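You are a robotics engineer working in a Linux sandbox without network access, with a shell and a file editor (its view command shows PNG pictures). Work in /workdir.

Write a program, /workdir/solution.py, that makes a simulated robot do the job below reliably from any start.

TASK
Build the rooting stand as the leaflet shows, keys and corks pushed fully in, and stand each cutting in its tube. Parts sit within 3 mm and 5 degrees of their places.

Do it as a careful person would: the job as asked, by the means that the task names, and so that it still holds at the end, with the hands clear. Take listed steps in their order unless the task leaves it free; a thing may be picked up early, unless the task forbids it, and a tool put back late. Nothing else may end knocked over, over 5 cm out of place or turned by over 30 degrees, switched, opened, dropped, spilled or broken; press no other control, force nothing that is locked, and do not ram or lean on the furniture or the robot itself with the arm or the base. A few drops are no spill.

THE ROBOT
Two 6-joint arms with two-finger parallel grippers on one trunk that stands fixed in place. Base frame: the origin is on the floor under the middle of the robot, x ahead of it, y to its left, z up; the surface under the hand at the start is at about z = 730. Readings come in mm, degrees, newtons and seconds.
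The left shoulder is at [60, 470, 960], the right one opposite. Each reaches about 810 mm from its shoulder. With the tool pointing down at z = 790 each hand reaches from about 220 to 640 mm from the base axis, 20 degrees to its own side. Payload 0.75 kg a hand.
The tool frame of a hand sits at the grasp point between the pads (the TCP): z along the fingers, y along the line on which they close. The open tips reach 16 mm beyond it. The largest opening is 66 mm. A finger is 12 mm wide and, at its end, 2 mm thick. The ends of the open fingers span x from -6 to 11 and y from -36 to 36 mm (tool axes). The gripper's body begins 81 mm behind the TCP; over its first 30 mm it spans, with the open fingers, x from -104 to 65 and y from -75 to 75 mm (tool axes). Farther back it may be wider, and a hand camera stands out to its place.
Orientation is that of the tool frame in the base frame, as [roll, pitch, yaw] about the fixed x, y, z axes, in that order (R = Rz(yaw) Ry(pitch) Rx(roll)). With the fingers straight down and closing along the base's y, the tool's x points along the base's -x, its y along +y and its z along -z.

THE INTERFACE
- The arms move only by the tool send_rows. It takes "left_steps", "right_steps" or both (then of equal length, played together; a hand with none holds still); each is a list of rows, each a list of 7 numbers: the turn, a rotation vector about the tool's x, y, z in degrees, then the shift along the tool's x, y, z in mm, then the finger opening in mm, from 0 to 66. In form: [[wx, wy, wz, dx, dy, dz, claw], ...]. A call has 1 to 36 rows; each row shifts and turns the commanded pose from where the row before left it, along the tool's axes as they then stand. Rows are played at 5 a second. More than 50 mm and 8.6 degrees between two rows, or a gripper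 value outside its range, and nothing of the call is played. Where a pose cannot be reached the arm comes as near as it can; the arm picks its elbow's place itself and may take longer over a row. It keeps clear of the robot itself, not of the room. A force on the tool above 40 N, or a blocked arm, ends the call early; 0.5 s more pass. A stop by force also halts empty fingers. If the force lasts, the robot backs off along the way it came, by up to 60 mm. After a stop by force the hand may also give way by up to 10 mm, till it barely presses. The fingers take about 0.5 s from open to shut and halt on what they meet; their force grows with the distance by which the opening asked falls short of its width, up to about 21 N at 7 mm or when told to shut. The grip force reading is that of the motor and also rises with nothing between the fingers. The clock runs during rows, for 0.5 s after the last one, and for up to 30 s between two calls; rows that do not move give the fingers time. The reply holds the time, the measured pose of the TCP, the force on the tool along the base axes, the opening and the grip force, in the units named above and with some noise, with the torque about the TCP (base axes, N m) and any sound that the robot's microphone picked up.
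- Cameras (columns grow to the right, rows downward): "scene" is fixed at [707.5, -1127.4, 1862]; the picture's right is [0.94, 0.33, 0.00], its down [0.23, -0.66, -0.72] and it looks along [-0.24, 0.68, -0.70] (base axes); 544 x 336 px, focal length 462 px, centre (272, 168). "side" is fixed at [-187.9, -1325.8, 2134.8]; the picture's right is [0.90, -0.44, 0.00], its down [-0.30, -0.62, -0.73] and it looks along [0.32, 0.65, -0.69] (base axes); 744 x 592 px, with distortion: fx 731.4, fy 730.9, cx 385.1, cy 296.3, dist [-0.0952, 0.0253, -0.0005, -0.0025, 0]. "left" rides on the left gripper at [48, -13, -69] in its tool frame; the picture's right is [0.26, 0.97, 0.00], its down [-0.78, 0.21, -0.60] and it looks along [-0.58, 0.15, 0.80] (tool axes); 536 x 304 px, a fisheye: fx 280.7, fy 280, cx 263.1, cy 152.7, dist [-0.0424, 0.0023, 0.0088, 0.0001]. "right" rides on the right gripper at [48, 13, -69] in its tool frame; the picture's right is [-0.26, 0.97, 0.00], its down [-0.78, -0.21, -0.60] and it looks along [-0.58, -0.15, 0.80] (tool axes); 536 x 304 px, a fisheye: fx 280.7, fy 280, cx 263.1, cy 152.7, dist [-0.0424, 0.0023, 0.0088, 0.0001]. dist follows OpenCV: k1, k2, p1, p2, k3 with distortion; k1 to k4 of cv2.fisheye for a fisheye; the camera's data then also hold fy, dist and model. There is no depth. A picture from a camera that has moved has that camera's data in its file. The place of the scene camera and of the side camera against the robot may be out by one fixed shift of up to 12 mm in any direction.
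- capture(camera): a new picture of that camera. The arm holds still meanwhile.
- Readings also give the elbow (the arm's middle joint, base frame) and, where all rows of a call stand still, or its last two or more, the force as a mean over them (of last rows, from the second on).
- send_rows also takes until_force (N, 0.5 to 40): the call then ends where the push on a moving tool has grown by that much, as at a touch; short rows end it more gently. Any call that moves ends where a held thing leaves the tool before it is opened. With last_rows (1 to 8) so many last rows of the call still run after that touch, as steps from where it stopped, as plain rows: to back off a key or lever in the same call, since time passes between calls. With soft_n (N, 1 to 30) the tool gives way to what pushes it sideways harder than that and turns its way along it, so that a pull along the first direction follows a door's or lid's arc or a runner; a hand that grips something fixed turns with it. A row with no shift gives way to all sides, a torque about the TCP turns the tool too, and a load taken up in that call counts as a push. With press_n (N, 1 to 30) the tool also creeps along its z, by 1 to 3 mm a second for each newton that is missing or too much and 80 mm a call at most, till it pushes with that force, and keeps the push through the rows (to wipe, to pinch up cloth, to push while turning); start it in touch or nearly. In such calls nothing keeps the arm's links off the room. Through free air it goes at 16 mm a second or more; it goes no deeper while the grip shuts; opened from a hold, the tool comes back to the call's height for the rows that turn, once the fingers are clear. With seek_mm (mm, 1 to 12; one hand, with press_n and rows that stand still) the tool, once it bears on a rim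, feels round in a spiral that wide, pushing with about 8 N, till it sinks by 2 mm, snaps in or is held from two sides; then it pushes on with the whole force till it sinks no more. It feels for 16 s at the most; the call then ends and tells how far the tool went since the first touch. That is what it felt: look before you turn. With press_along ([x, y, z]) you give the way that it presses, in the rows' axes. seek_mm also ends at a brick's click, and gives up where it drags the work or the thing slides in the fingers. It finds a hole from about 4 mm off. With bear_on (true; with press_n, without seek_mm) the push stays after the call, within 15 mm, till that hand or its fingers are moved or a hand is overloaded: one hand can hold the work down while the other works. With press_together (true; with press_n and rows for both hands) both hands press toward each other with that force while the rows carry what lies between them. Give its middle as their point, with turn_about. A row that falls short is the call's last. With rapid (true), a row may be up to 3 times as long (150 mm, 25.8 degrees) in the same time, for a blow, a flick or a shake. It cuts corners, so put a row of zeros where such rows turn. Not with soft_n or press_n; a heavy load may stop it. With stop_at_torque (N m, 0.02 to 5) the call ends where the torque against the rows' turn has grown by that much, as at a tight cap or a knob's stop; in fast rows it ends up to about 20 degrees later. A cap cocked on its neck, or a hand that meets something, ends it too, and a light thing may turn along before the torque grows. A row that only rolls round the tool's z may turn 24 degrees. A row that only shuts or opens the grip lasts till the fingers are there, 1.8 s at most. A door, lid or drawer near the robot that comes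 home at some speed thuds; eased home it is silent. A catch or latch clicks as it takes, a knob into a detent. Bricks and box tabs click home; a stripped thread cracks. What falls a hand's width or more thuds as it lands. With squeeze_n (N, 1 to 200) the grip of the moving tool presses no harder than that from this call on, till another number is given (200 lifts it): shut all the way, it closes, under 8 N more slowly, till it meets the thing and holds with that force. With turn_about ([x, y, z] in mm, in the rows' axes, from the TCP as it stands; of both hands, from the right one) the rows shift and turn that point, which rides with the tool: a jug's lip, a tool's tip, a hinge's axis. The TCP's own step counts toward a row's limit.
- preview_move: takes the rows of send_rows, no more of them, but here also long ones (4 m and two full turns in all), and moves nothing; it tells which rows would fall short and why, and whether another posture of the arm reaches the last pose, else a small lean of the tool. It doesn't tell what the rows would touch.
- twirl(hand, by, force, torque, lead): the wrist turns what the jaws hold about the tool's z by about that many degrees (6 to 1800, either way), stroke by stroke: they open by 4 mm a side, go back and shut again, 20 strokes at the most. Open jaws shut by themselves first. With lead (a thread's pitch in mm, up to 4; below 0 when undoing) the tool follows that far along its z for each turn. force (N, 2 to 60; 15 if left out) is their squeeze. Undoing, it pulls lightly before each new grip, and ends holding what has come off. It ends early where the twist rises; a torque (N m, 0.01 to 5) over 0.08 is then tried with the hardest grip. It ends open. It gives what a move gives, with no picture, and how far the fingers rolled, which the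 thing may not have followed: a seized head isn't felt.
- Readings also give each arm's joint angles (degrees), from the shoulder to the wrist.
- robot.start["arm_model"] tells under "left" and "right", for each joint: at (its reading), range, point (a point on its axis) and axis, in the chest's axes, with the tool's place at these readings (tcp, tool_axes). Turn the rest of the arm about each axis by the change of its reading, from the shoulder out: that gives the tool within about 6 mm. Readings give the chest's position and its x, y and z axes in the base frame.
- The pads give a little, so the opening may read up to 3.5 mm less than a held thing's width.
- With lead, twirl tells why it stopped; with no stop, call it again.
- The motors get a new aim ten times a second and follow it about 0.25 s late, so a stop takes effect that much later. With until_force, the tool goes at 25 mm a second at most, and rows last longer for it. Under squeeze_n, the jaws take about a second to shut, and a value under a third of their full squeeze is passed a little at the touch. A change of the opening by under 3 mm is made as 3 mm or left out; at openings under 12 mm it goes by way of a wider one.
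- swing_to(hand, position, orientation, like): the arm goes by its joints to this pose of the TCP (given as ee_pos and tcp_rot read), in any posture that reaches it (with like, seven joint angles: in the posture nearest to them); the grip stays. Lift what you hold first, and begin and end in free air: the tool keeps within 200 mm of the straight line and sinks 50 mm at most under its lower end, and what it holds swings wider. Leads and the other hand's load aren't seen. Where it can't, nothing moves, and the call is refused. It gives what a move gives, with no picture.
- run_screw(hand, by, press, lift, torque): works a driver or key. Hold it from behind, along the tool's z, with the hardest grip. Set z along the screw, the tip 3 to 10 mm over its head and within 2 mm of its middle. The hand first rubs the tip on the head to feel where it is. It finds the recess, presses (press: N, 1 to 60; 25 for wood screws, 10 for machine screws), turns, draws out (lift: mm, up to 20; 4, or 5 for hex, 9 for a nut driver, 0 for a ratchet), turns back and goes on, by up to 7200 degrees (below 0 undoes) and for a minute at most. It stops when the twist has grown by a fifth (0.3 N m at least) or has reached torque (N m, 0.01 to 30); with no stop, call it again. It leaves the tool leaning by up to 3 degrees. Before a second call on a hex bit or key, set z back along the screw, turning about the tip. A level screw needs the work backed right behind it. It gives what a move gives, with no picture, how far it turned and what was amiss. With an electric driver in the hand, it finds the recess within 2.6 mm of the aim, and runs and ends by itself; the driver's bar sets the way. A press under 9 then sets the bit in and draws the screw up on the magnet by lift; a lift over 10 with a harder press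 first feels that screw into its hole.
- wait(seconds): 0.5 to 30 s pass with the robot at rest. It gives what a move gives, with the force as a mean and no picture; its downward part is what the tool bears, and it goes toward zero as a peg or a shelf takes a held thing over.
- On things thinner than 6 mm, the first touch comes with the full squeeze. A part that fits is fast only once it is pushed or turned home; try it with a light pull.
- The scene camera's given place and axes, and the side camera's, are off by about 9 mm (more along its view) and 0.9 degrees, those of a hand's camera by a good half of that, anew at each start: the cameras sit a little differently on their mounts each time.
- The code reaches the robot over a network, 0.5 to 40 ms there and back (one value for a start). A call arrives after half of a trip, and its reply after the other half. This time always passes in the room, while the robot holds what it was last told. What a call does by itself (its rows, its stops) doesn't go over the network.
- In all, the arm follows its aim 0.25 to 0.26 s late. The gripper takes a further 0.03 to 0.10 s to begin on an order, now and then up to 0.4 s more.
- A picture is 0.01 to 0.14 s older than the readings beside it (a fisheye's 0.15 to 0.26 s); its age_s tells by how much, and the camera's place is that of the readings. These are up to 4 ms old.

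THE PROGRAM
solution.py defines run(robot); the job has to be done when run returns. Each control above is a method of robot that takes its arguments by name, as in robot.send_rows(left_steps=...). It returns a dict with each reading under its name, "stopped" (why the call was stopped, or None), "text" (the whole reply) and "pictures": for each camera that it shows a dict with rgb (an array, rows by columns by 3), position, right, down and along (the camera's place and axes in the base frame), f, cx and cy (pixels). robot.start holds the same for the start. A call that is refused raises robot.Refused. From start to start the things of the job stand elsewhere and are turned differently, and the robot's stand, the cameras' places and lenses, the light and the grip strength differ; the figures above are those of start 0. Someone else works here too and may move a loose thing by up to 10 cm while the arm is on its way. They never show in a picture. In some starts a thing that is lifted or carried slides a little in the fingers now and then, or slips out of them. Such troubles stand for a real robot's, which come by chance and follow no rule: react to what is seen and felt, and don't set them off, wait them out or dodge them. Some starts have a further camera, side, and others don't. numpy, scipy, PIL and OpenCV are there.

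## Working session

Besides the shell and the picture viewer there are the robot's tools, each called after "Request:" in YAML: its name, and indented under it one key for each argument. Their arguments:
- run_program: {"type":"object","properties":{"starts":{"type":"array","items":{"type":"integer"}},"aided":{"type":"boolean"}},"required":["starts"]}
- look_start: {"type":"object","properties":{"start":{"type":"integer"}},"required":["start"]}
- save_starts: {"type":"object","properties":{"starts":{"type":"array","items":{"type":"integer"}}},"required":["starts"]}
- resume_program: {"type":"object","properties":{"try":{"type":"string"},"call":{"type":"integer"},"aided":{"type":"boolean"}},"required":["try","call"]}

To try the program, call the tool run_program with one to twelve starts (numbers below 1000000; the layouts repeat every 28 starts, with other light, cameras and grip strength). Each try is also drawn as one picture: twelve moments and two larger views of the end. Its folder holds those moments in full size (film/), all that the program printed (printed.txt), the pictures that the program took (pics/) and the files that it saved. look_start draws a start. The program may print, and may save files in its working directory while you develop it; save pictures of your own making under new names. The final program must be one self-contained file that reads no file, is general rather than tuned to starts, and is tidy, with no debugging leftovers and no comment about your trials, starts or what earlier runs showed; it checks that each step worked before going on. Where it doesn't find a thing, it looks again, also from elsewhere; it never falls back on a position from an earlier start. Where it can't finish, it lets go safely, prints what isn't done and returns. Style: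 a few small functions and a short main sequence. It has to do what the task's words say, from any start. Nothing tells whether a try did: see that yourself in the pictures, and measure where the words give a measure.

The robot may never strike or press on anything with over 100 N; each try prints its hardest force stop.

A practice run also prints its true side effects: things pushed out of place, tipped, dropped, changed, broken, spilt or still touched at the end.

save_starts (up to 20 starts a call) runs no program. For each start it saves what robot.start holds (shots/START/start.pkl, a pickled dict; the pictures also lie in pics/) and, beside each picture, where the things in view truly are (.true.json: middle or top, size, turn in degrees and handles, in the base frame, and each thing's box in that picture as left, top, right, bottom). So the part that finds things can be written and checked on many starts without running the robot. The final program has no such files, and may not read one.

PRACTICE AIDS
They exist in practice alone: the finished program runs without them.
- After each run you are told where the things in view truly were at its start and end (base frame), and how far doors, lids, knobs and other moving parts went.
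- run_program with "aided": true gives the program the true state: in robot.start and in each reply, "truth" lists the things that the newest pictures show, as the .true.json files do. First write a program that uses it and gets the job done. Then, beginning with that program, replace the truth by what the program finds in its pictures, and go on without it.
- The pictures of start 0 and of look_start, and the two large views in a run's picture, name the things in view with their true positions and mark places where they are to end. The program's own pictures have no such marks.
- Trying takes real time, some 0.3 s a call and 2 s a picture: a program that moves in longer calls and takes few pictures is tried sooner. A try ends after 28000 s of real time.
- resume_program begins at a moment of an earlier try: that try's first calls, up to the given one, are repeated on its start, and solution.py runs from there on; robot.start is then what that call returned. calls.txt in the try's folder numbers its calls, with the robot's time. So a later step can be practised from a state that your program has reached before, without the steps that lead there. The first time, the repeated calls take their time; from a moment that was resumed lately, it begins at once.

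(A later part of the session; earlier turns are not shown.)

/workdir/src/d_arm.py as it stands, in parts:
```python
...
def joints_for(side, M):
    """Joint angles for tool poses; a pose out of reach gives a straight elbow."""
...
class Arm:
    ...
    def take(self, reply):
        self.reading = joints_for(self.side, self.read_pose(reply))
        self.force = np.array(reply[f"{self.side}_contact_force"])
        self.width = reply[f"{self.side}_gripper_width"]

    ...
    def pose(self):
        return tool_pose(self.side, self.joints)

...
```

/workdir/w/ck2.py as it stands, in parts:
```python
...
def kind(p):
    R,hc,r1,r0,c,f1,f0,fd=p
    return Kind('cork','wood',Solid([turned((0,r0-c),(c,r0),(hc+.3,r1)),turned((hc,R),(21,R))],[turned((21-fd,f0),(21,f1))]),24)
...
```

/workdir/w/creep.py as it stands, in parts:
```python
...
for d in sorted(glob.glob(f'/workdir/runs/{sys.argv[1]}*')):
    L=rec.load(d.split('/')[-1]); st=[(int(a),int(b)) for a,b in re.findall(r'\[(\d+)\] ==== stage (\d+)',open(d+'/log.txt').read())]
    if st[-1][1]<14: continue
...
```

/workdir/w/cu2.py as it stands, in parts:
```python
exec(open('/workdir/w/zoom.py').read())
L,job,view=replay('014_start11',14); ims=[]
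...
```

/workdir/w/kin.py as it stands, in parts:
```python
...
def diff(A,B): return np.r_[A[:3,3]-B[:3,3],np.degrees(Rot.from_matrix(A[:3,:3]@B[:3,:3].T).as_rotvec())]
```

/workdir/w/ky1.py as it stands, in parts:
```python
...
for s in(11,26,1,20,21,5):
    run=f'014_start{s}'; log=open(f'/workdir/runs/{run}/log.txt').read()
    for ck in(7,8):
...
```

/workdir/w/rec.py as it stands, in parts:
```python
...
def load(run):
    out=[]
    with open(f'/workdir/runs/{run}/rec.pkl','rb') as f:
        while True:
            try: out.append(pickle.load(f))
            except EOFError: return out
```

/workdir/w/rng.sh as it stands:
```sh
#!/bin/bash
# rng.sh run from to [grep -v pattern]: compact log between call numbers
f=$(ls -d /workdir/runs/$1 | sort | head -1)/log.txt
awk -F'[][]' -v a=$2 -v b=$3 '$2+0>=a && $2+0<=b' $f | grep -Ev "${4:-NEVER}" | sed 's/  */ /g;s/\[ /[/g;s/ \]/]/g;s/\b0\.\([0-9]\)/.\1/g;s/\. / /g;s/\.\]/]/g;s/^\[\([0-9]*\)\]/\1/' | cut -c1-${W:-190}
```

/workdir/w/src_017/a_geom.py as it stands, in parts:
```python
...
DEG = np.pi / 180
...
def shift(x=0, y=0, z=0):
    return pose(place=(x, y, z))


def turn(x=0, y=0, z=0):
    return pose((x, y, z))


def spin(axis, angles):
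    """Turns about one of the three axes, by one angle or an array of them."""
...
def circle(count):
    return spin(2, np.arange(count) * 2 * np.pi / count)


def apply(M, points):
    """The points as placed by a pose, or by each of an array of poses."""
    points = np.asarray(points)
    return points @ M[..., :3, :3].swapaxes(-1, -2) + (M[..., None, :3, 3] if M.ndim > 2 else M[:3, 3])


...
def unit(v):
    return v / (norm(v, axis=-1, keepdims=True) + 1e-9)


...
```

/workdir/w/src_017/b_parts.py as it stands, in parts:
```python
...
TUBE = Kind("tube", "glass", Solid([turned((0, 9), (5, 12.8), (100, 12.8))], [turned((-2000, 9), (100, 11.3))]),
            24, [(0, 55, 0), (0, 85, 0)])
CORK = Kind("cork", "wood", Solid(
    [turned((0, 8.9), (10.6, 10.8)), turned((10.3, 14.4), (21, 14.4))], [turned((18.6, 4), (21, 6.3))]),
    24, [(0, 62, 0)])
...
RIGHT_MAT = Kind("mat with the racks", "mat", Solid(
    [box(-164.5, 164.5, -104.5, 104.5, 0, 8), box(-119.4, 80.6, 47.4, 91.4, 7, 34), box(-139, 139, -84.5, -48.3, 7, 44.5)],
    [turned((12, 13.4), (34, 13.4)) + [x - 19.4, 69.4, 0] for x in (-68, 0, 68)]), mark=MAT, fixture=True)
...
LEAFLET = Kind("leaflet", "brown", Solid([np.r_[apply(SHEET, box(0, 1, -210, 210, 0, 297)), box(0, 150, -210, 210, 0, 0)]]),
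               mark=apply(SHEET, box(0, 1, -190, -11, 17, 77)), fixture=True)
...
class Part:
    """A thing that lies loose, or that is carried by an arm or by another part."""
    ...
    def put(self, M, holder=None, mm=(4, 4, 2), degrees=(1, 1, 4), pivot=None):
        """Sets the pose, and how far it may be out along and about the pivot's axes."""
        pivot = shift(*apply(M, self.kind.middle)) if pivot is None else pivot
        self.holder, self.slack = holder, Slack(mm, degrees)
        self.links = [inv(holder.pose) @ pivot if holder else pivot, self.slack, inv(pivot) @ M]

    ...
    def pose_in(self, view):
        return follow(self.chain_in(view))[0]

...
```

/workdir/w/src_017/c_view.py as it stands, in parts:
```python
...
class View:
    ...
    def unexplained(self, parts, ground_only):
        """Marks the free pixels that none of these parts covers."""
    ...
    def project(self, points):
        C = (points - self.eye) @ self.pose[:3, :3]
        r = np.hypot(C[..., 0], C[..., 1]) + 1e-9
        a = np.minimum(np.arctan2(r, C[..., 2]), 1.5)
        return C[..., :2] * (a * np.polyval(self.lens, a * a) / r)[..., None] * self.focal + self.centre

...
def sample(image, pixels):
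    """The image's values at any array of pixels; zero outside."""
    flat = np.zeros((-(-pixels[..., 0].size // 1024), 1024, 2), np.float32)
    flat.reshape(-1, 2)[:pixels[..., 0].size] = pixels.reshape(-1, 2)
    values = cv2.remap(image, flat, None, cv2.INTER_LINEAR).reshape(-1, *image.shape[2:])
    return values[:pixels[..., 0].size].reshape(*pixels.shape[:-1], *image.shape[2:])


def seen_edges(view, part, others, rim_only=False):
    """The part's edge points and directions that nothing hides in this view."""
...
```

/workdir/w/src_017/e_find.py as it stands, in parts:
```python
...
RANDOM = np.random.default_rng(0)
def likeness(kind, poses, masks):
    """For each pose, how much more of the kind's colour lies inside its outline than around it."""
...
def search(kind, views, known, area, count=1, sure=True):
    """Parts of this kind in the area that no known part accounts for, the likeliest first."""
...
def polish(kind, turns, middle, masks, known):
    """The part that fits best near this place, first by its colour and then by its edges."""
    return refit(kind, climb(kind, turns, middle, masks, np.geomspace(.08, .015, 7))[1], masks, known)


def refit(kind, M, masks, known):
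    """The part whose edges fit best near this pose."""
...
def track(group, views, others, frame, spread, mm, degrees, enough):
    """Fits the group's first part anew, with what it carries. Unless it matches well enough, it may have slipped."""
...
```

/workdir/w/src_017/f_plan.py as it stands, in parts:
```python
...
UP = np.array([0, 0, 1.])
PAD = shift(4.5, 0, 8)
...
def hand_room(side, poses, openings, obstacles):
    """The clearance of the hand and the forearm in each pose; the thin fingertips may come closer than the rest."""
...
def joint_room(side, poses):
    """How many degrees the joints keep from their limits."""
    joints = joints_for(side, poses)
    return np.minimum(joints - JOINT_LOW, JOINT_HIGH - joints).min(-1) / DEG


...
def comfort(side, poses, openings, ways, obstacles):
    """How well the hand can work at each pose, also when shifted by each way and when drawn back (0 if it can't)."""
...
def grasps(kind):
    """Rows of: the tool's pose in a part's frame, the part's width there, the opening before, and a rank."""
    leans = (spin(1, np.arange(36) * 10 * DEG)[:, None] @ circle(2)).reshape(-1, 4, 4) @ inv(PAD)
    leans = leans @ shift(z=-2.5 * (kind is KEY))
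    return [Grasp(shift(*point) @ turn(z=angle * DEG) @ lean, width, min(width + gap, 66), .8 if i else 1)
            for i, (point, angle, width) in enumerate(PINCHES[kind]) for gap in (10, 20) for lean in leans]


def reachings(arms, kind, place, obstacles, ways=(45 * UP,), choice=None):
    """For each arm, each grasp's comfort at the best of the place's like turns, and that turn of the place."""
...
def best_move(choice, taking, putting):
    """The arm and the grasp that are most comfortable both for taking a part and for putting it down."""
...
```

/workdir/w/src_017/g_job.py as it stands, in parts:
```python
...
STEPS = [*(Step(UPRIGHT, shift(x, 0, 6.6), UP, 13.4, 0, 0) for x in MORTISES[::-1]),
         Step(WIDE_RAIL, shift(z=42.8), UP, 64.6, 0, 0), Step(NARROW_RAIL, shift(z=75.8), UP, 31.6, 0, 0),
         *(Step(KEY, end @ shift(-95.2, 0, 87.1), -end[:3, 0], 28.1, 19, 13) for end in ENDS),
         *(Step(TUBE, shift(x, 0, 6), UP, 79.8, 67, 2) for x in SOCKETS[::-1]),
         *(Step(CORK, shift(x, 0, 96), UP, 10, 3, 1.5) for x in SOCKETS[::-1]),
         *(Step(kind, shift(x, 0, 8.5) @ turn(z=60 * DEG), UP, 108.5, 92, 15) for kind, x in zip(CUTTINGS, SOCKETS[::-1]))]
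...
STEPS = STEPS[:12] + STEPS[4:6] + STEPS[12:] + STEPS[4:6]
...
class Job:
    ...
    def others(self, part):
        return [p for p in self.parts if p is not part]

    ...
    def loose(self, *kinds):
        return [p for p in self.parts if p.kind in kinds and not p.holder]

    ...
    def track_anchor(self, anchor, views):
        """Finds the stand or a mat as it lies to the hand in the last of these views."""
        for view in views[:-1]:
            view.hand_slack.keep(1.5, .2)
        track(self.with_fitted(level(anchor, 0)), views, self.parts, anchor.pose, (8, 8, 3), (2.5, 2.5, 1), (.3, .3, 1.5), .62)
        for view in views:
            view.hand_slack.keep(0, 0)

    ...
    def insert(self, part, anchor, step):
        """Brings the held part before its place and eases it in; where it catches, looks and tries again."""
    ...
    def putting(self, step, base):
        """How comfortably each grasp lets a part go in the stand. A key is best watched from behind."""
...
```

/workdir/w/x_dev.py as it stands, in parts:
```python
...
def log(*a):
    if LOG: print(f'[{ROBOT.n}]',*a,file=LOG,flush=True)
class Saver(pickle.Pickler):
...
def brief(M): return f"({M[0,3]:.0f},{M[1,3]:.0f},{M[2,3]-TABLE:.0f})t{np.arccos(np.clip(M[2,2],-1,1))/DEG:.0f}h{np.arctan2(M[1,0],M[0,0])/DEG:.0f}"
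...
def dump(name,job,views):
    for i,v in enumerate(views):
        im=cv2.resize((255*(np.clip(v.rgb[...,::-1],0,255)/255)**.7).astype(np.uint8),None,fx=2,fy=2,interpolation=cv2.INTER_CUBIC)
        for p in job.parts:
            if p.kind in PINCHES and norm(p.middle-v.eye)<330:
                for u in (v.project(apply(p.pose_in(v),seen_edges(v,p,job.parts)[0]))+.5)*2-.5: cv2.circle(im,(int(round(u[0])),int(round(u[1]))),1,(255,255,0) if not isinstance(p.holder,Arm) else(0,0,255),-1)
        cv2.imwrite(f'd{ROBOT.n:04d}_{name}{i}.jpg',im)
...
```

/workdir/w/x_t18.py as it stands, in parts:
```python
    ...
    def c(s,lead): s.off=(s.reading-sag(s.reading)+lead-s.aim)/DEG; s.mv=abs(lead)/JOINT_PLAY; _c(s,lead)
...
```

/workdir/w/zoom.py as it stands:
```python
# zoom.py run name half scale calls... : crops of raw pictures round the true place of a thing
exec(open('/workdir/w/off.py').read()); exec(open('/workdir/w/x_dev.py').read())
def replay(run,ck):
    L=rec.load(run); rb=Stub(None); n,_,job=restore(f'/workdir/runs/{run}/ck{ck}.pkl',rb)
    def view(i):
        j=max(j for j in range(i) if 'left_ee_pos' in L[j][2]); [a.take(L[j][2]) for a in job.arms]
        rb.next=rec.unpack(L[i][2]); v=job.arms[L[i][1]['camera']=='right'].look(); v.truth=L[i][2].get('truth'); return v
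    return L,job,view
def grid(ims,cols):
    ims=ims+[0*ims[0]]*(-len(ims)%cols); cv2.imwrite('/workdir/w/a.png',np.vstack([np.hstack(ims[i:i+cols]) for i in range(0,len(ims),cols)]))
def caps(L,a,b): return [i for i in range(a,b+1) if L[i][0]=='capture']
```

```bash
cd /workdir; W=130 w/rng.sh 017_start32 872 992 'grip|line|  go' | sed 's/stops so.*//'; grep "search cork" runs/017_start32/log.txt | head -1;  W=110 w/rng.sh 017_start32 872 880 'grip|line'; W=130 w/rng.sh 017_start50 786 1022 'grip|line|  go|search cork \[\]' | sed 's/stops so.*//'; W=110 w/rng.sh 017_start50 796 803 'grip'
```

```text
872 checked .2 [-.4 .2 96.2] z[.5 -.4] h0.0 m0.70 base .72 TRUE llar[0 0 107]t0 
872 ck 13
872 ==== stage 13 cpu 231
879 search cork []
886 search cork ['(672,-136,8)t67h1 .67+.68']
892 search cork []
892 FAIL the cork isn't to be seen
943 search cork ['(675,-135,5)t58h57 .70+.55']
950 search cork ['(673,-137,6)t62h23 .67+.70']
950 located cork (673,-137,6)t62h23 TRUE d[6 -2 -1]t62
950 plan .0000 0
950 FAIL the cork can't be reached
956 search cork ['(673,-136,8)t61h7 .66+.72']
956 located cork (673,-136,8)t61h7 TRUE d[5 -1 1]t62
956 plan .0000 0
956 FAIL the cork can't be reached
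962 search cork []
968 search cork ['(671,-136,9)t64h8 .68+.69']
974 search cork ['(673,-135,8)t61h26 .59+.72']
974 located cork (673,-135,8)t61h26 TRUE d[5 -0 1]t62
974 plan .0002 ('right', '(359,-171,16)t62h-35')
984 took cork m0.49 comfort .00 w28.6 lean 44 right (673,-138,9)t62h-44
991 sight [-135.9 -175.5 24.6] z[48.9 9.4] h-64.1 m0.56 hand [-12.4 .3 5.7] base (500,-163,-0)t0h-2 .74 TRUE 
[50] search cork ['(320,-142,0)t0h-128 0.68+0.63', '(673,-134,7)t61h26 0.73+0.54', '(613,-101,8)t0h68 0.62+0.42']
872 checked .2 [-.4 .2 96.2] z[.5 -.4] h0.0 m0.70 base .72 TRUE llar[0 0 107]t0 
872 ck 13
872 ==== stage 13 cpu 231
873 go left [20 -15 100 -0 85 -0] err [4.9 -15.7 29.2] 
874 go right [39 62 28 -27 76 -55] err [3.1 -.6 -.2] 
876 go right [52 64 44 -64 67 -111] err [-.3 -2.4 -.2] 
878 go right [35 54 41 -19 60 -139] err [1.2 -5.2 -2.3] 
879 search cork []
880 go left [20 -15 100 -0 85 -0] err [-.1 5.8 6.9] 
786 checked .1 [.6 .5 96.1] z[-.4 -.7] h0.1 m0.75 base .75 TRUE llar[1 -1 107]t0 
786 ck 13
786 ==== stage 13 cpu 265
793 search cork ['(516,-78,10)t0h-109 .69+.73']
793 located cork (516,-78,10)t0h-109 TRUE d[1 -2 2]t0
806 FAIL the cork isn't between the fingers
819 search cork ['(627,-135,9)t64h-58 .66+.55']
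825 FAIL the cork isn't to be seen
876 search cork ['(625,-136,9)t71h-73 .66+.49']
889 search cork ['(629,-156,7)t60h96 .61+.58']
895 FAIL the cork isn't to be seen
945 search cork ['(625,-135,5)t58h-69 .72+.58']
958 search cork ['(625,-157,8)t56h86 .66+.63']
964 FAIL the cork isn't to be seen
1014 search cork ['(624,-146,-6)t0h-139 .69+.54']
1021 located cork (623,-147,-6)t0h-138 TRUE d[2 -4 -6]t180
1021 plan .0000 0
1021 FAIL the cork can't be reached
1021 Traceback (most recent call last):
1022 end TRUE ight[-95 -0 57]t0 key[-97 -0 97]t0 ight[95 -1 57]t0 key[97 -1 97]t0 rail[1 -1 47]t0 rail[1 -1 81]t0 tube[-51 0 56]t0
796 go right [40 54 53 3 63 -17] err [2.7 -.9 .6] 
798 line [-.9 1.9 -.1 .1 -.2 .2] F [-11.8 -9.5 3.2] 
800 line [1 2.1 14.4 .3 -.7 1.2] F [-16.7 -15.2 18.7] 
801 line [2 2.3 14 .8 -.5 .9] F [-19.4 -17.5 23.9] 
802 line [1.6 2.6 14.4 .9 -.4 .9] F [-3.2 -2.6 4.6] STOP stops so far: 1, the hardest at 40 N stopped in row 3
803 line [2 2.6 14.3 .7 -.9 .9] F [-14.2 -11.8 21.6] stops so far: 1, the hardest at 40 N
```

```bash
cd /workdir; cat > w/z1.py <<'E'
exec(open('/workdir/w/zoom.py').read())
ims=[]
for run,ck,calls in (('017_start50',13,(797,799,814,816)),('017_start32',13,(875,877,879,888))):
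    L,job,view=replay(run,ck)
    for i in calls:
        while L[i][0]!='capture': i+=1
        v=view(i); im=np.clip(v.rgb[...,::-1],0,255).astype(np.uint8).copy()
        T=[t for t in v.truth or [] if 'cork' in t['name'] and t['centre'][2]<800]
        for t in T: cv2.circle(im,tuple(v.project(np.array(t['centre'],float)).astype(int).tolist()),2,(0,0,255),-1)
        print(run,i,[(t['centre'],t['tilt']) for t in T],v.hand[:3,3].round(),v.opening)
        ims.append(cv2.putText(im,str(i),(5,20),0,.6,(0,255,255)))
grid(ims,3)
E
python3 w/z1.py
```

```text
017_start50 797 [([515.0, -76.0, 748.0], 0)] [517. -82. 799.] 49.0
017_start50 799 [([515.0, -76.0, 748.0], 0)] [515. -75. 782.] 49.0
017_start50 815 [([621.0, -143.0, 741.0], 180)] [401. -31. 984.] 65.6
017_start50 817 [([621.0, -143.0, 741.0], 180)] [ 507. -206.  976.] 65.6
017_start32 875 [([676.0, -132.0, 742.0], 62)] [ 613. -131.  874.] 65.6
017_start32 877 [([676.0, -132.0, 742.0], 62)] [579. -82. 839.] 65.6
017_start32 879 [([676.0, -132.0, 742.0], 62)] [ 633. -143.  881.] 65.6
017_start32 888 [([676.0, -132.0, 742.0], 62)] [ 590. -114.  861.] 65.6
```

View /workdir/w/a.png

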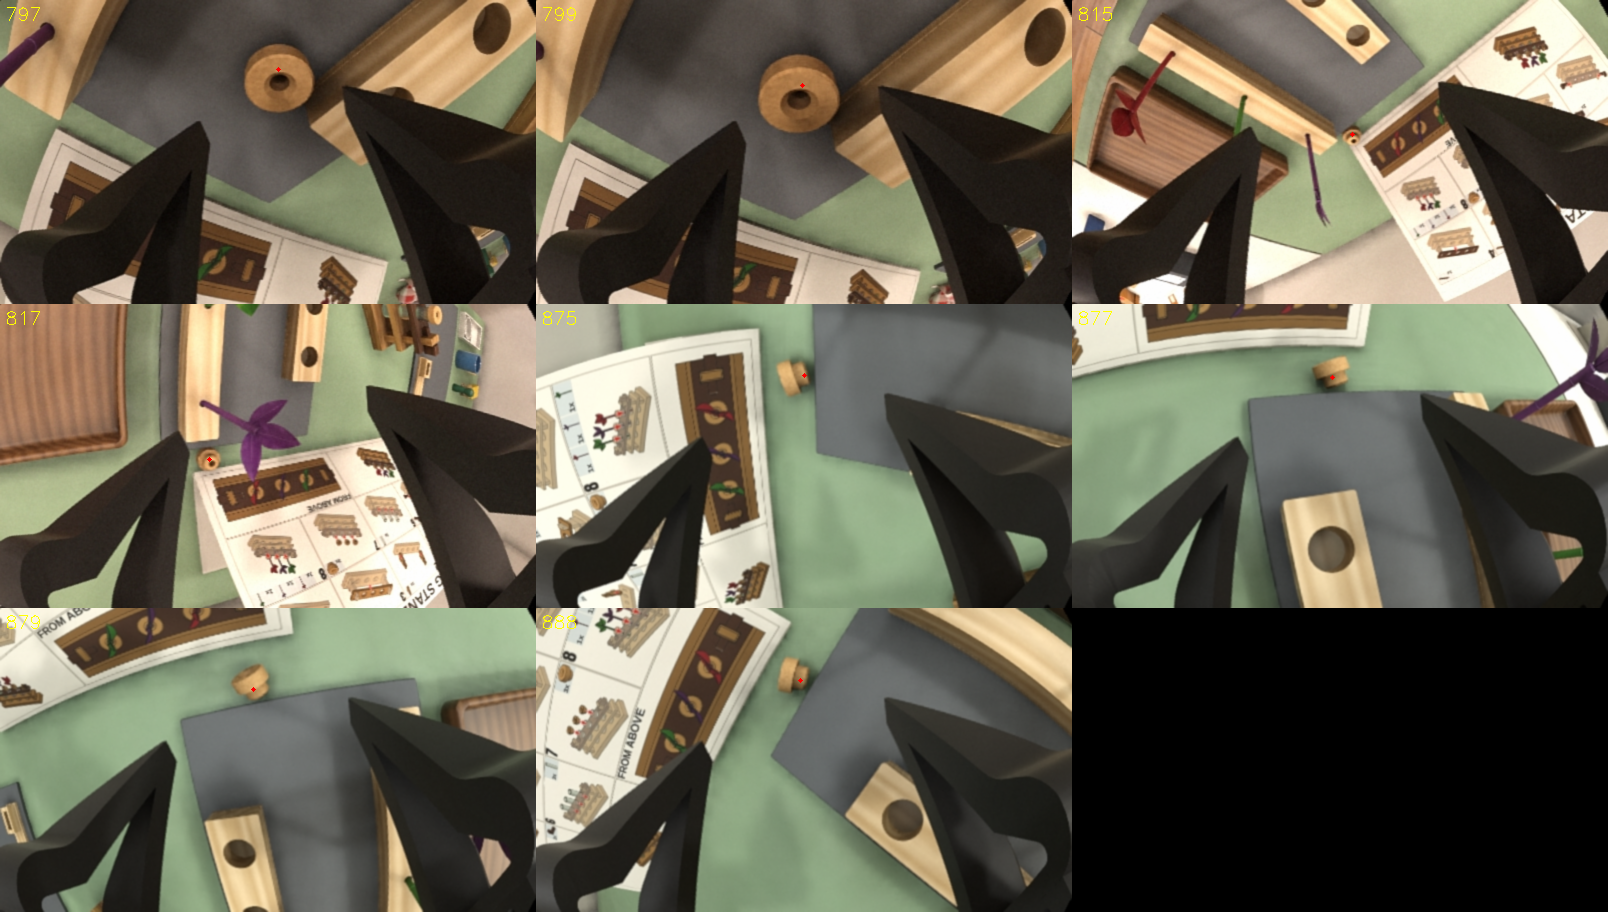

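```bash
cd /workdir; cat > w/z1.py <<'E'
exec(open('/workdir/w/zoom.py').read())
ims=[]
def over(v,parts):
    im=np.clip(v.rgb[...,::-1],0,255).astype(np.uint8).copy()
    for p in parts:
        for u in v.project(apply(p.pose_in(v),seen_edges(v,p,[p])[0])): cv2.circle(im,(int(round(u[0])),int(round(u[1]))),0,(255,255,0),-1)
    return im
L,job,view=replay('017_start50',13)
for i in (789,791,799): v=view(i); ims.append(over(v,job.loose(RIGHT_MAT,LEAFLET)))
L,job,view=replay('017_start32',13); part=job.loose(CORK)[0]; others=job.others(part)
for calls in ((875,877,879),(888,890,892)):
    views=[view(i) for i in calls]; masks={v:v.unexplained(others,False) for v in views}
    x,y,_=part.middle; p=refit(CORK,part.pose,masks,others); print(brief(part.pose),'->',brief(p.pose),p.match,p.likeness)
    for k in range(3): print([(brief(p.pose),round(p.match,2),round(p.likeness,2)) for p in search(CORK,views,others,(x-35,x+35,y-35,y+35),sure=False)])
    if calls[0]==875: ims+=[over(v,[p,*job.loose(RIGHT_MAT,LEAFLET)]) for v in views]
grid(ims,3)
E
python3 w/z1.py
```

```text
(673,-134,7)t61h26 -> (673,-136,7)t63h21 0.5584493059874708 0.6675944031761588
[('(672,-136,7)t63h28', np.float64(0.52), np.float64(0.67))]
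[('(673,-136,7)t63h22', np.float64(0.53), np.float64(0.67))]
[('(673,-137,9)t63h27', np.float64(0.49), np.float64(0.67))]
(673,-134,7)t61h26 -> (673,-136,7)t61h25 0.49812832034756077 0.6882213326041253
[('(673,-136,7)t63h25', np.float64(0.51), np.float64(0.69))]
[('(673,-136,7)t61h31', np.float64(0.5), np.float64(0.7))]
[('(673,-136,7)t63h-8', np.float64(0.51), np.float64(0.69))]
```

View /workdir/w/a.png

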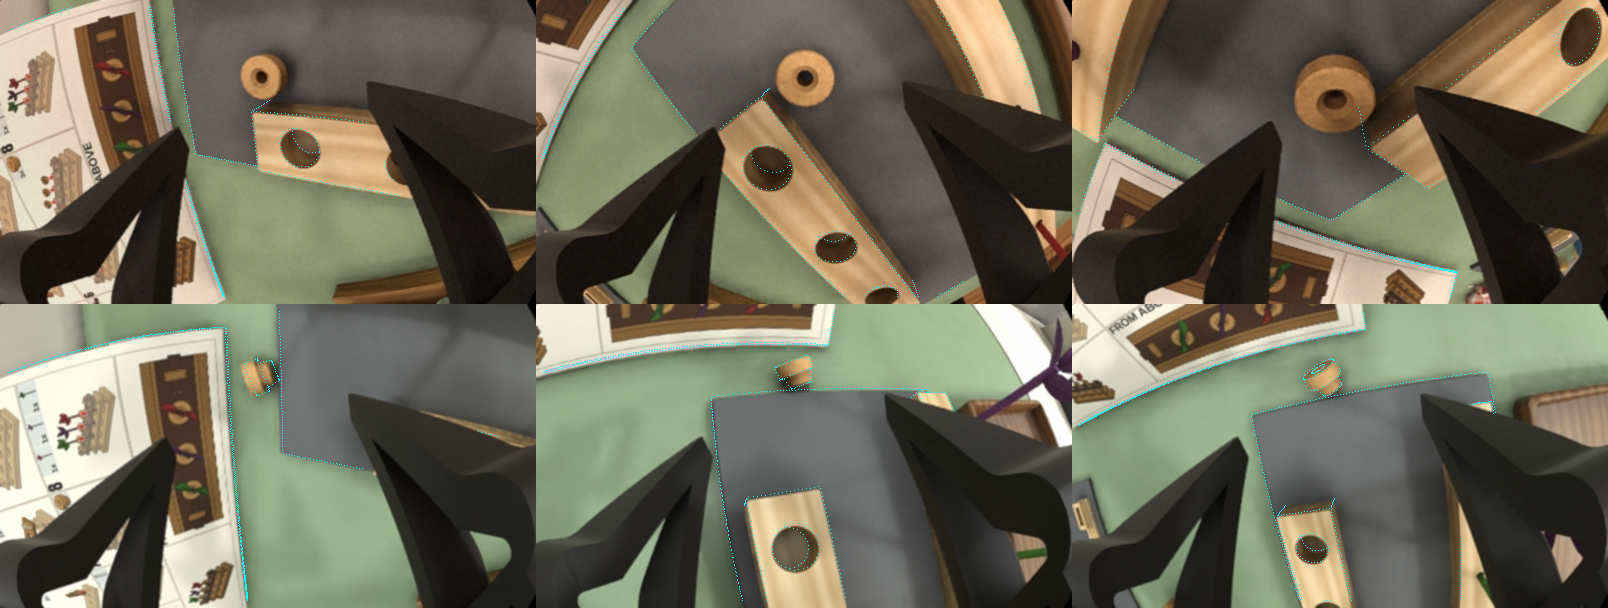

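```bash
cd /workdir; cat > w/z1.py <<'E'
exec(open('/workdir/w/zoom.py').read())
L,job,view=replay('017_start50',13); part=job.loose(CORK)[0]; mat=job.loose(RIGHT_MAT)[0]; arm=job.arms[1]
print(apply(inv(mat.pose),part.middle),brief(part.pose))
views=[view(i) for i in (789,791,793)]; masks={v:v.unexplained(job.others(part),False) for v in views}
p=refit(CORK,part.pose,masks,job.others(part)); print(apply(inv(mat.pose),p.middle),brief(p.pose)); part.put(p.pose)
t=reachings(job.arms,CORK,part.pose,job.others(part)); m=best_move(grasps(CORK),t,job.putting(STEPS[11],job.base.pose)); print(m.comfort,m.arm.side,m.opening,(inv(mat.pose)@m.start@m.grasp)[:3].round(2))
for i in (796,798,800):
    arm.take(L[i][2]); M=arm.pose; print(i,(inv(mat.pose)@M)[:3].round(2).tolist(),hand_room('right',np.array([M,shift(z=-14)@M]),np.full(2,49.),[mat]))
print(apply(inv(mat.pose)@M,[[0,24.5,13],[9,24.5,13],[0,-24.5,13],[9,-24.5,13]]))
E
python3 w/z1.py
```

```text
[75.3 26.3 18.8] (516,-78,8)t0h24
[74.5 25.5 19.8] (516,-78,10)t0h26
0.17738521265173632 right 48.6 [[-0.6 -0.8  0.1 76.3]
 [-0.8  0.6  0.1 28. ]
 [-0.2  0.  -1.  34.5]]
796 [[-0.55, -0.83, 0.1, 75.81], [-0.82, 0.56, 0.14, 22.0], [-0.17, -0.0, -0.99, 69.52]] [24.  17.2]
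798 [[-0.54, -0.83, 0.09, 73.57], [-0.82, 0.55, 0.15, 28.83], [-0.17, 0.0, -0.98, 51.96]] [10.4  2.8]
800 [[-0.53, -0.84, 0.1, 77.37], [-0.83, 0.54, 0.15, 30.44], [-0.18, -0.0, -0.98, 48.85]] [6.8 0.9]
[[58.1 45.7 36. ]
 [53.3 38.3 34.4]
 [99.3 19.1 36.1]
 [94.5 11.7 34.5]]
```

```bash
cd /workdir; cat > w/z2.py <<'E'
exec(open('/workdir/w/zoom.py').read())
L,job,view=replay('017_start32',13); part=job.loose(CORK)[0]; others=job.others(part)
print([(p.kind.name[:8],brief(p.pose)) for p in others if norm(p.middle-part.middle)<260])
for dz in (-1.5,0,1.5):
  P=shift(0,-2,dz)@part.pose; N=200000
  u=RANDOM.uniform(0,2*np.pi,(N,2)); T=P@shift(z=16.5)@spin(2,u[:,0])@spin(1,u[:,1])@inv(PAD); T=np.r_[T,P@shift(z=16.5)@spin(2,u[:,0])@spin(1,u[:,1])@turn(z=np.pi)@inv(PAD)]
  T=T[T[:,2,2]<.1]; jr=joint_room('right',T); T=T[jr>0][:8000]; n=(jr>0).mean()
  op=np.full(len(T),38.6); r=lambda S,obs:np.concatenate([hand_room('right',s,op[:len(s)],obs) for s in np.array_split(S,20)])
  a=r(T,[part]); print('joints ok',n.round(3),'own+table',(a>0).mean(),{p.kind.name[:7]:((r(T,[p])>0)&(a>0)).mean().round(3).item() for p in others if norm(p.middle-part.middle)<260})
  b=r(T,others+[part]); c=comfort('right',T,op,[45*UP],others+[part]); print('all',(b>0).mean(),b.max(),'comfort',(c>0).mean(),c.max(),joints_for('right',T[b.argmax()])/DEG,T[b.argmax(),:3,1:3].T)
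E
python3 w/z2.py
```

```text
[('mat with', '(502,-163,0)t0h-1'), ('leaflet', '(728,35,5)t0h-3'), ('green cu', '(498,-228,11)t1h-23'), ('purple c', '(598,-232,9)t2h163')]
joints ok 0.024 own+table 0.48903002309468824 {'mat wit': 0.208, 'leaflet': 0.489, 'green c': 0.083, 'purple ': 0.201}
all 0.0 -1.1456609937982734 comfort 0.0 0.0 [ 34.5  69.8  44.6 -48.2  30.   52.9] [[-0.2  1.  -0.2]
 [ 0.7  0.1 -0.7]]
joints ok 0.025 own+table 0.532937465206903 {'mat wit': 0.228, 'leaflet': 0.533, 'green c': 0.1, 'purple ': 0.23}
all 0.00018556318426424197 0.10902834988167243 comfort 0.00018556318426424197 0.0002812259987824593 [ 34.5  69.9  43.5 -46.2  31.1  50.8] [[-0.2  1.  -0.2]
 [ 0.7  0.1 -0.7]]
joints ok 0.027 own+table 0.5496380558428128 {'mat wit': 0.239, 'leaflet': 0.55, 'green c': 0.114, 'purple ': 0.244}
all 0.001723543605653223 0.29601358892202967 comfort 0.001723543605653223 0.0018605831044970983 [ 34.4  70.   42.6 -43.3  32.   47.9] [[-0.2  1.  -0.2]
 [ 0.7  0.1 -0.7]]
```

```bash
cd /workdir; cat > w/z3.py <<'E'
exec(open('/workdir/w/zoom.py').read())
import re
cases=[]
for d in sorted(glob.glob('/workdir/runs/017*')):
    run=d.split('/')[-1]; st=0; todo=[]
    for l in open(d+'/log.txt'):
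        if '] ==== stage' in l: st=int(l.split()[3])
        m=re.match(r'\[(\d+)\] located tube \((-?\d+),(-?\d+),(-?\d+)\)t(\d+)h',l)
        if m and int(m.group(5))>30: todo.append((st,*map(int,m.groups())))
    for st,n,x,y,z,t in todo:
        L,job,view=replay(run,st); views=[view(i) for i in caps(L,n-7,n)[-3:]]
        tr=min((t for v in views for t in v.truth if 'tube' in t['name']),key=lambda t:norm(np.subtract(t['centre'][:2],(x,y))))
        c=np.array(tr['centre']); others=[p for p in job.parts if not(p.kind is TUBE and not p.holder)]
        f=search(TUBE,views,others,(c[0]-35,c[0]+35,c[1]-35,c[1]+35),sure=False)
        if not f: print('none',run,n); continue
        p=f[0]; M=p.pose
        if norm(M[:2,3]-(x,y))>50: M=M@shift(z=100)@turn(x=np.pi)
        masks={v:v.unexplained(others,True) for v in views}
        a,b=[refit(TUBE,N,masks,others) for N in(M,M@shift(z=100)@turn(x=np.pi))]
        print(run[9:],n,f'{a.match:.3f}+{a.likeness:.2f} flipped {b.match:.3f}+{b.likeness:.2f}',tr['yaw'],tr['tilt'],np.arctan2(*M[1::-1,2])//DEG,flush=True)
        cases.append((run,st,n,caps(L,n-7,n)[-3:],a.pose,b.pose))
pickle.dump(cases,open('/workdir/w/tubes.pkl','wb'))
E
python3 w/z3.py
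```

```text
30 485 0.669+0.58 flipped 0.691+0.53 -90.0 90 -3.0
30 525 0.727+0.55 flipped 0.715+0.57 165.0 90 -106.0
30 655 0.727+0.59 flipped 0.741+0.54 166.0 90 74.0
32 56 0.697+0.46 flipped 0.697+0.44 -176.0 74 86.0
34 57 0.765+0.47 flipped 0.748+0.49 1.0 90 91.0
36 621 0.724+0.55 flipped 0.730+0.51 159.0 56 0.0
36 656 0.750+0.57 flipped 0.727+0.59 -12.0 90 -102.0
41 56 0.742+0.54 flipped 0.702+0.52 -2.0 90 88.0
41 644 0.700+0.55 flipped 0.695+0.50 -29.0 57 -1.0
41 678 0.679+0.46 flipped 0.668+0.44 -12.0 90 -101.0
46 473 0.720+0.60 flipped 0.741+0.58 74.0 72 1.0
46 504 0.711+0.56 flipped 0.747+0.52 141.0 90 51.0
46 544 0.731+0.40 flipped 0.724+0.39 26.0 90 -65.0
46 629 0.785+0.37 flipped 0.774+0.37 27.0 90 -64.0
51 56 0.722+0.56 flipped 0.745+0.54 12.0 90 103.0
51 101 0.703+0.49 flipped 0.711+0.43 175.0 74 -84.0
51 642 0.668+0.51 flipped 0.673+0.50 -6.0 90 -97.0
```

```bash
cd /workdir; cat > w/z4.py <<'E'
exec(open('/workdir/w/zoom.py').read())
cases=pickle.load(open('/workdir/w/tubes.pkl','rb')); S=[]; cache={}
def strip(v,M,k=2.2):
    z,t=np.meshgrid(np.arange(-14,114,1/k),np.arange(-19,19,1/k)); ax=M[:3,2]; mid=apply(M,(0,0,50)); side=unit(np.cross(ax,v.eye-mid))
    px=v.project(M[:3,3]+z[...,None]*ax+t[...,None]*side); return sample(v.rgb,px),sample(v.free,px)
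ims=[]
for run,st,n,cs,A,B in cases:
    L,job,view=replay(run,st); views=[view(i) for i in cs]; S.append(views)
    for v in views:
        im,fr=strip(v,A); m=np.median(im.reshape(-1,3),0); im=np.clip((im-m)/m.mean()*300+128,0,255).astype(np.uint8)[...,::-1].copy()
        ims.append(cv2.putText(im,f"{run[9:]} {n} {np.arccos(unit(v.eye-apply(A,(0,0,50)))@A[:3,2])/DEG:.0f}",(2,10),0,.35,(0,0,255)))
grid(ims,6)
Saver(open('/workdir/w/tubeviews.pkl','wb')).dump(S) if 0 else 0
E
python3 w/z4.py
```

```text
(no output)
```

View /workdir/w/a.png

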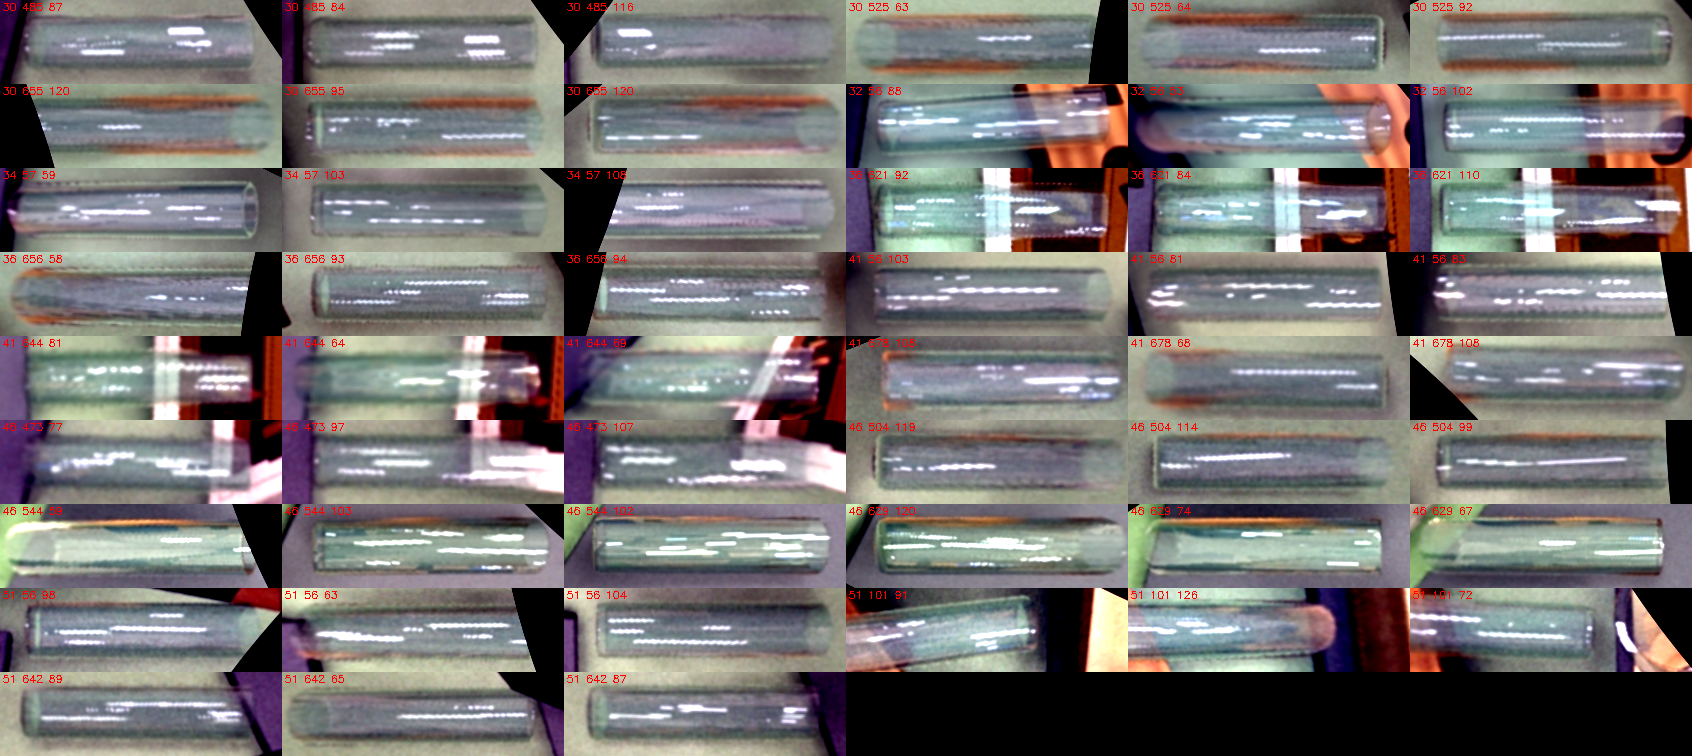

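```bash
cd /workdir; cat > w/z4.py <<'E'
exec(open('/workdir/w/zoom.py').read())
cases=pickle.load(open('/workdir/w/tubes.pkl','rb')); S=[]
def strip(v,M,k=4.5):
    z,t=np.meshgrid(np.r_[np.arange(-10,16,1/k),np.arange(84,110,1/k)],np.arange(-16,16,1/k)); ax=M[:3,2]; mid=apply(M,(0,0,50)); side=unit(np.cross(ax,v.eye-mid))
    px=v.project(M[:3,3]+z[...,None]*ax+t[...,None]*side); return sample(v.rgb,px),sample(v.free,px)
ims=[]
for run,st,n,cs,A,B in cases:
    L,job,view=replay(run,st); views=[view(i) for i in cs]
    if n==525: A,B=B,A
    S.append((run,n,views,A))
    if n in(56,101,621,644,473) and run[-2:] in('32','36','41','46') and (run[-2:],n)!=('41',56) or n==101: continue
    for v in views:
        im,fr=strip(v,A); m=np.median(im.reshape(-1,3),0); im=np.clip((im-m)/m.mean()*400+128,0,255).astype(np.uint8)[...,::-1].copy(); im[:,117]=0
        ims.append(cv2.putText(im,f"{run[9:]} {n} {np.arccos(unit(v.eye-apply(A,(0,0,0)))@A[:3,2])/DEG:.0f} {np.arccos(-unit(v.eye-apply(A,(0,0,100)))@A[:3,2])/DEG:.0f}",(2,10),0,.35,(0,0,255)))
grid(ims,6)
E
python3 w/z4.py
```

```text
(no output)
```

View /workdir/w/a.png

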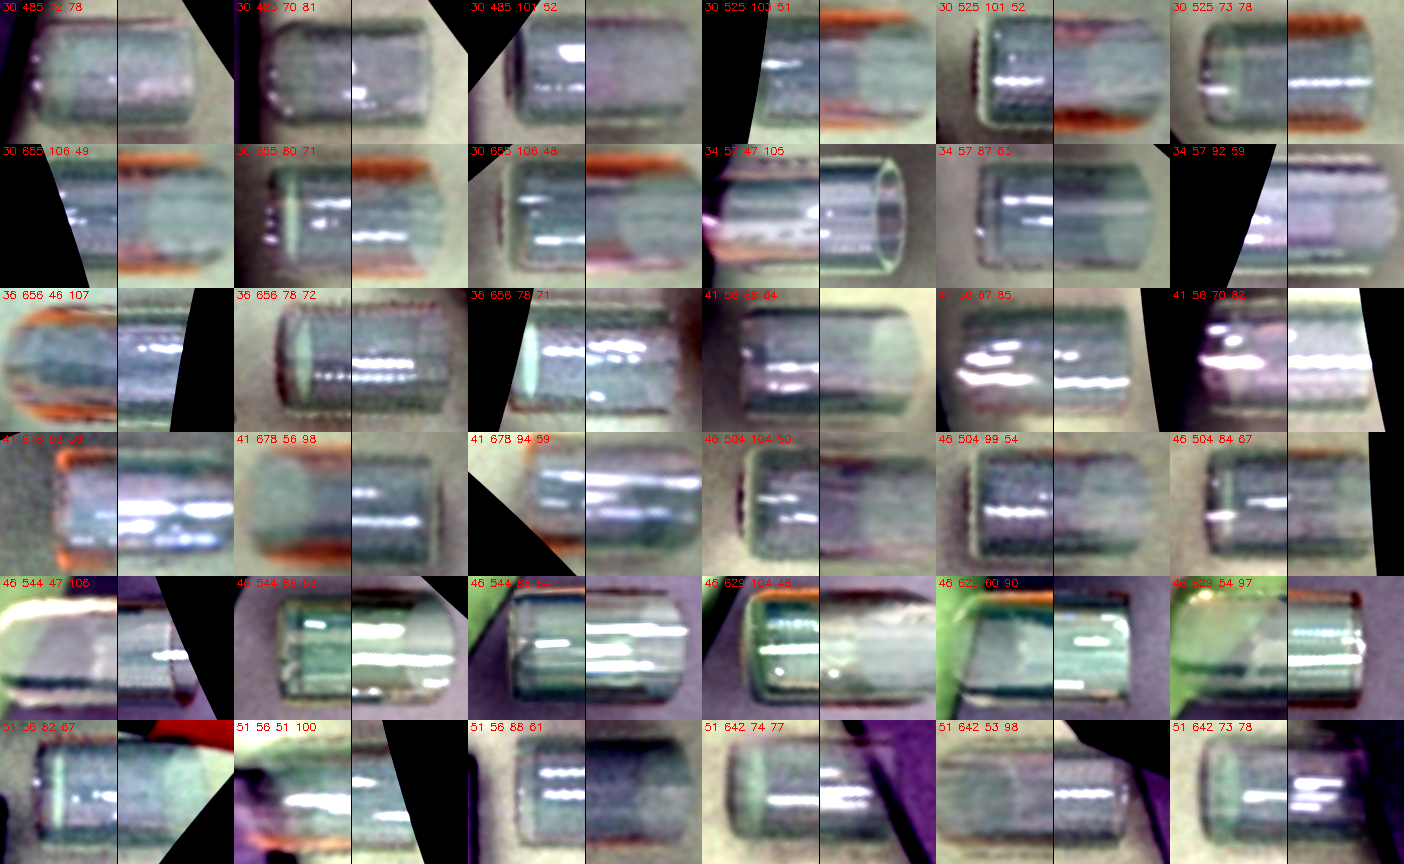

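```bash
cd /workdir; cat > w/z5.py <<'E'
exec(open('/workdir/w/zoom.py').read())
cases=pickle.load(open('/workdir/w/tubes.pkl','rb')); S=[]
for run,st,n,cs,A,B in cases:
    L,job,view=replay(run,st); views=[view(i) for i in cs]
    if n==525: A,B=B,A
    for v in views: v.arm=None; v.blockers=[]; v.chain=v.hand_chain=None
    S.append((run,n,[dict(v.__dict__,hand_slack=None,shades={}) for v in views],A))
pickle.dump(S,open('/workdir/w/tubeviews.pkl','wb'))
E
python3 w/z5.py; cat > w/z6.py <<'E'
exec(open('/workdir/w/zoom.py').read())
S=pickle.load(open('/workdir/w/tubeviews.pkl','rb'))
def mk(d): v=object.__new__(View); v.__dict__=d; return v
def feat(v,M):
    u=apply(inv(M),v.eye); ang=np.arccos(unit(u)[2])/DEG
    z,t=np.meshgrid(np.arange(-8,16,.5),np.linspace(-6,6,13)); side=unit(np.cross(UP,u))
    px=v.project(apply(M,z[...,None]*UP+t[...,None]*side))
    if sample(v.free,px).mean()<.9: return ang,None
    p=np.median(np.log(sample(v.rgb,px)+10),0)
    return ang,p
R=[]
for run,n,vs,A in S:
    s=f'{run[9:]} {n}'
    for v in map(mk,vs):
        for M in (A,A@shift(z=100)@turn(x=np.pi)):
            a,p=feat(v,M); e=None if p is None else abs(np.diff(p[8:34],2,axis=0)).mean(1).sum()*100
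            s+=f' {a:.0f}:'+('-' if e is None else f'{e:.0f}'); R.append((a,e,M is A))
        s+=' |'
    print(s)
E
python3 w/z6.py
```

```text
30 485 72:19 78:- | 70:15 81:15 | 101:- 52:4 |
30 525 103:- 51:6 | 101:71 52:6 | 73:20 78:12 |
30 655 106:- 49:7 | 80:43 71:13 | 106:46 48:8 |
32 56 73:22 76:18 | 43:8 112:24 | 86:43 64:8 |
34 57 47:15 105:32 | 87:32 63:8 | 92:- 59:7 |
36 621 76:51 72:37 | 69:42 80:43 | 93:59 57:66 |
36 656 46:13 107:- | 78:47 72:15 | 78:- 71:17 |
41 56 88:26 64:8 | 67:50 85:- | 70:43 82:- |
41 644 69:21 87:49 | 54:9 105:61 | 59:18 99:87 |
41 678 93:28 59:26 | 56:9 98:26 | 94:- 59:21 |
46 473 66:17 91:66 | 85:25 72:22 | 95:32 62:10 |
46 504 104:71 50:8 | 99:47 54:12 | 84:44 67:- |
46 544 47:9 106:- | 86:40 63:14 | 86:60 64:19 |
46 629 104:36 48:9 | 60:20 90:28 | 54:12 97:77 |
51 56 82:42 67:- | 51:20 100:- | 88:43 61:20 |
51 101 74:47 73:72 | 111:19 43:18 | 58:21 92:- |
51 642 74:28 77:51 | 53:13 98:- | 73:30 78:50 |
```

```bash
cd /workdir; cat > w/z7.py <<'E'
exec(open('/workdir/w/zoom.py').read())
import re
s=sys.argv[1]; run='017_start'+s; log_=open(f'/workdir/runs/{run}/log.txt').read()
cks={int(k):int(n) for n,k in re.findall(r'\[(\d+)\] ck (\d+)',log_)}
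def score(job,part,step,views):
    part.put(job.base.pose@step.place,job.base); frame=job.base.pose@step.place@turn(x=np.pi/2)
    track([part],views,job.parts,frame,1+9*abs(step.way[[0,2,1]]),2,2,.68)
    off=apply(inv(job.base.pose),part.middle)-apply(step.place,part.kind.middle)
    lk=likeness(part.kind,part.pose[None],{v:v.free for v in views})[0]
    return f'{part.match:.2f}/{lk:.2f}/{off@step.way:.0f},{norm(np.cross(off,step.way)):.0f}'
out=s
for k in (3,4,5,6,7,8,9,10,11,12,13,16,17,18,19):
    if k not in cks: break
    L,job,view=replay(run,k); n=cks[k]; views=[view(i) for i in caps(L,n-3,n)[-2:]]; job.track_anchor(job.base,views)
    if k>=17:
        step=STEPS[k-3]; p=[p for p in job.parts if p.kind is step.kind][0]; job.parts.remove(p); masks={v:v.free for v in views}
        q=polish(step.kind,circle(24),apply(job.base.pose@step.place,step.kind.middle),masks,job.parts)
        out+=f' |{k-1}+ {q.match:.2f}/{q.likeness:.2f}/{apply(inv(job.base.pose@step.place)@q.pose,(0,0,108))[:2].round()}'; job.parts.append(p)
    if k<19:
        step=STEPS[k-2]; p=Part(step.kind,np.eye(4)); job.parts.append(p); out+=f' |{k}- '+score(job,p,step,views)
print(out)
E
cat w/par.sh; w/par.sh w/z7.py 32 36 46 51 30 41; python3 -c "
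import sys; sys.path.insert(0,'w'); import rec; print([r['heard'] for n,k,r in rec.load('017_start34') if r.get('heard')], [r.get('heard','none') for n,k,r in rec.load('017_start34')[:3]])"
```

```text
#!/bin/bash
# par.sh script starts...
export OMP_NUM_THREADS=1 OPENBLAS_NUM_THREADS=1
f=$1; shift; a=("$@"); n=$(( (${#a[@]}+1)/2 ))
python3 $f ${a[@]:0:$n} > /workdir/w/o1.txt 2>&1 &
python3 $f ${a[@]:$n} > /workdir/w/o2.txt 2>&1; wait
cat /workdir/w/o1.txt /workdir/w/o2.txt | sed 's/np.float64//g;s/array//g;s/  */ /g;s/\b0\.\([0-9]\)/.\1/g'
32 |3- .31/-.02/1,2 |4- .54/.18/-33,0 |5- .53/-.06/-33,0 |6- .55/.22/-11,2 |7- .49/.07/9,3 |8- .65/.04/0,0 |9- .62/.02/0,0 |10- .65/.02/-11,2 |11- .66/-.06/-0,0 |12- .56/-.01/-10,4 |13- .35/-.04/-3,1 |16- .44/-.00/-9,2 |16+ .58/.19/[-4. 2.] |17- .51/.00/-0,2 |17+ .47/.15/[ 6. -30.] |18- .49/.00/-0,0 |18+ .46/.16/[ 5. -9.]
51 |3- .42/-.13/0,2 |4- .53/.15/-32,0 |5- .49/-.02/-33,1 |6- .60/.30/-8,2 |7- .54/.22/-9,1 |8- .65/.09/0,1 |9- .67/.01/-1,0 |10- .68/.02/-0,0 |11- .54/-.05/-12,1 |12- .53/-.01/-12,2 |13- .46/-.04/-2,2 |16- .51/-.00/-5,6 |16+ .46/.00/[-5. -6.] |17- .57/-.00/-0,2 |17+ .52/.09/[-17. -23.] |18- .56/-.00/0,2 |18+ .53/.19/[ -0. -11.]
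['thud, thud'] ['none', 'none', 'none']
```

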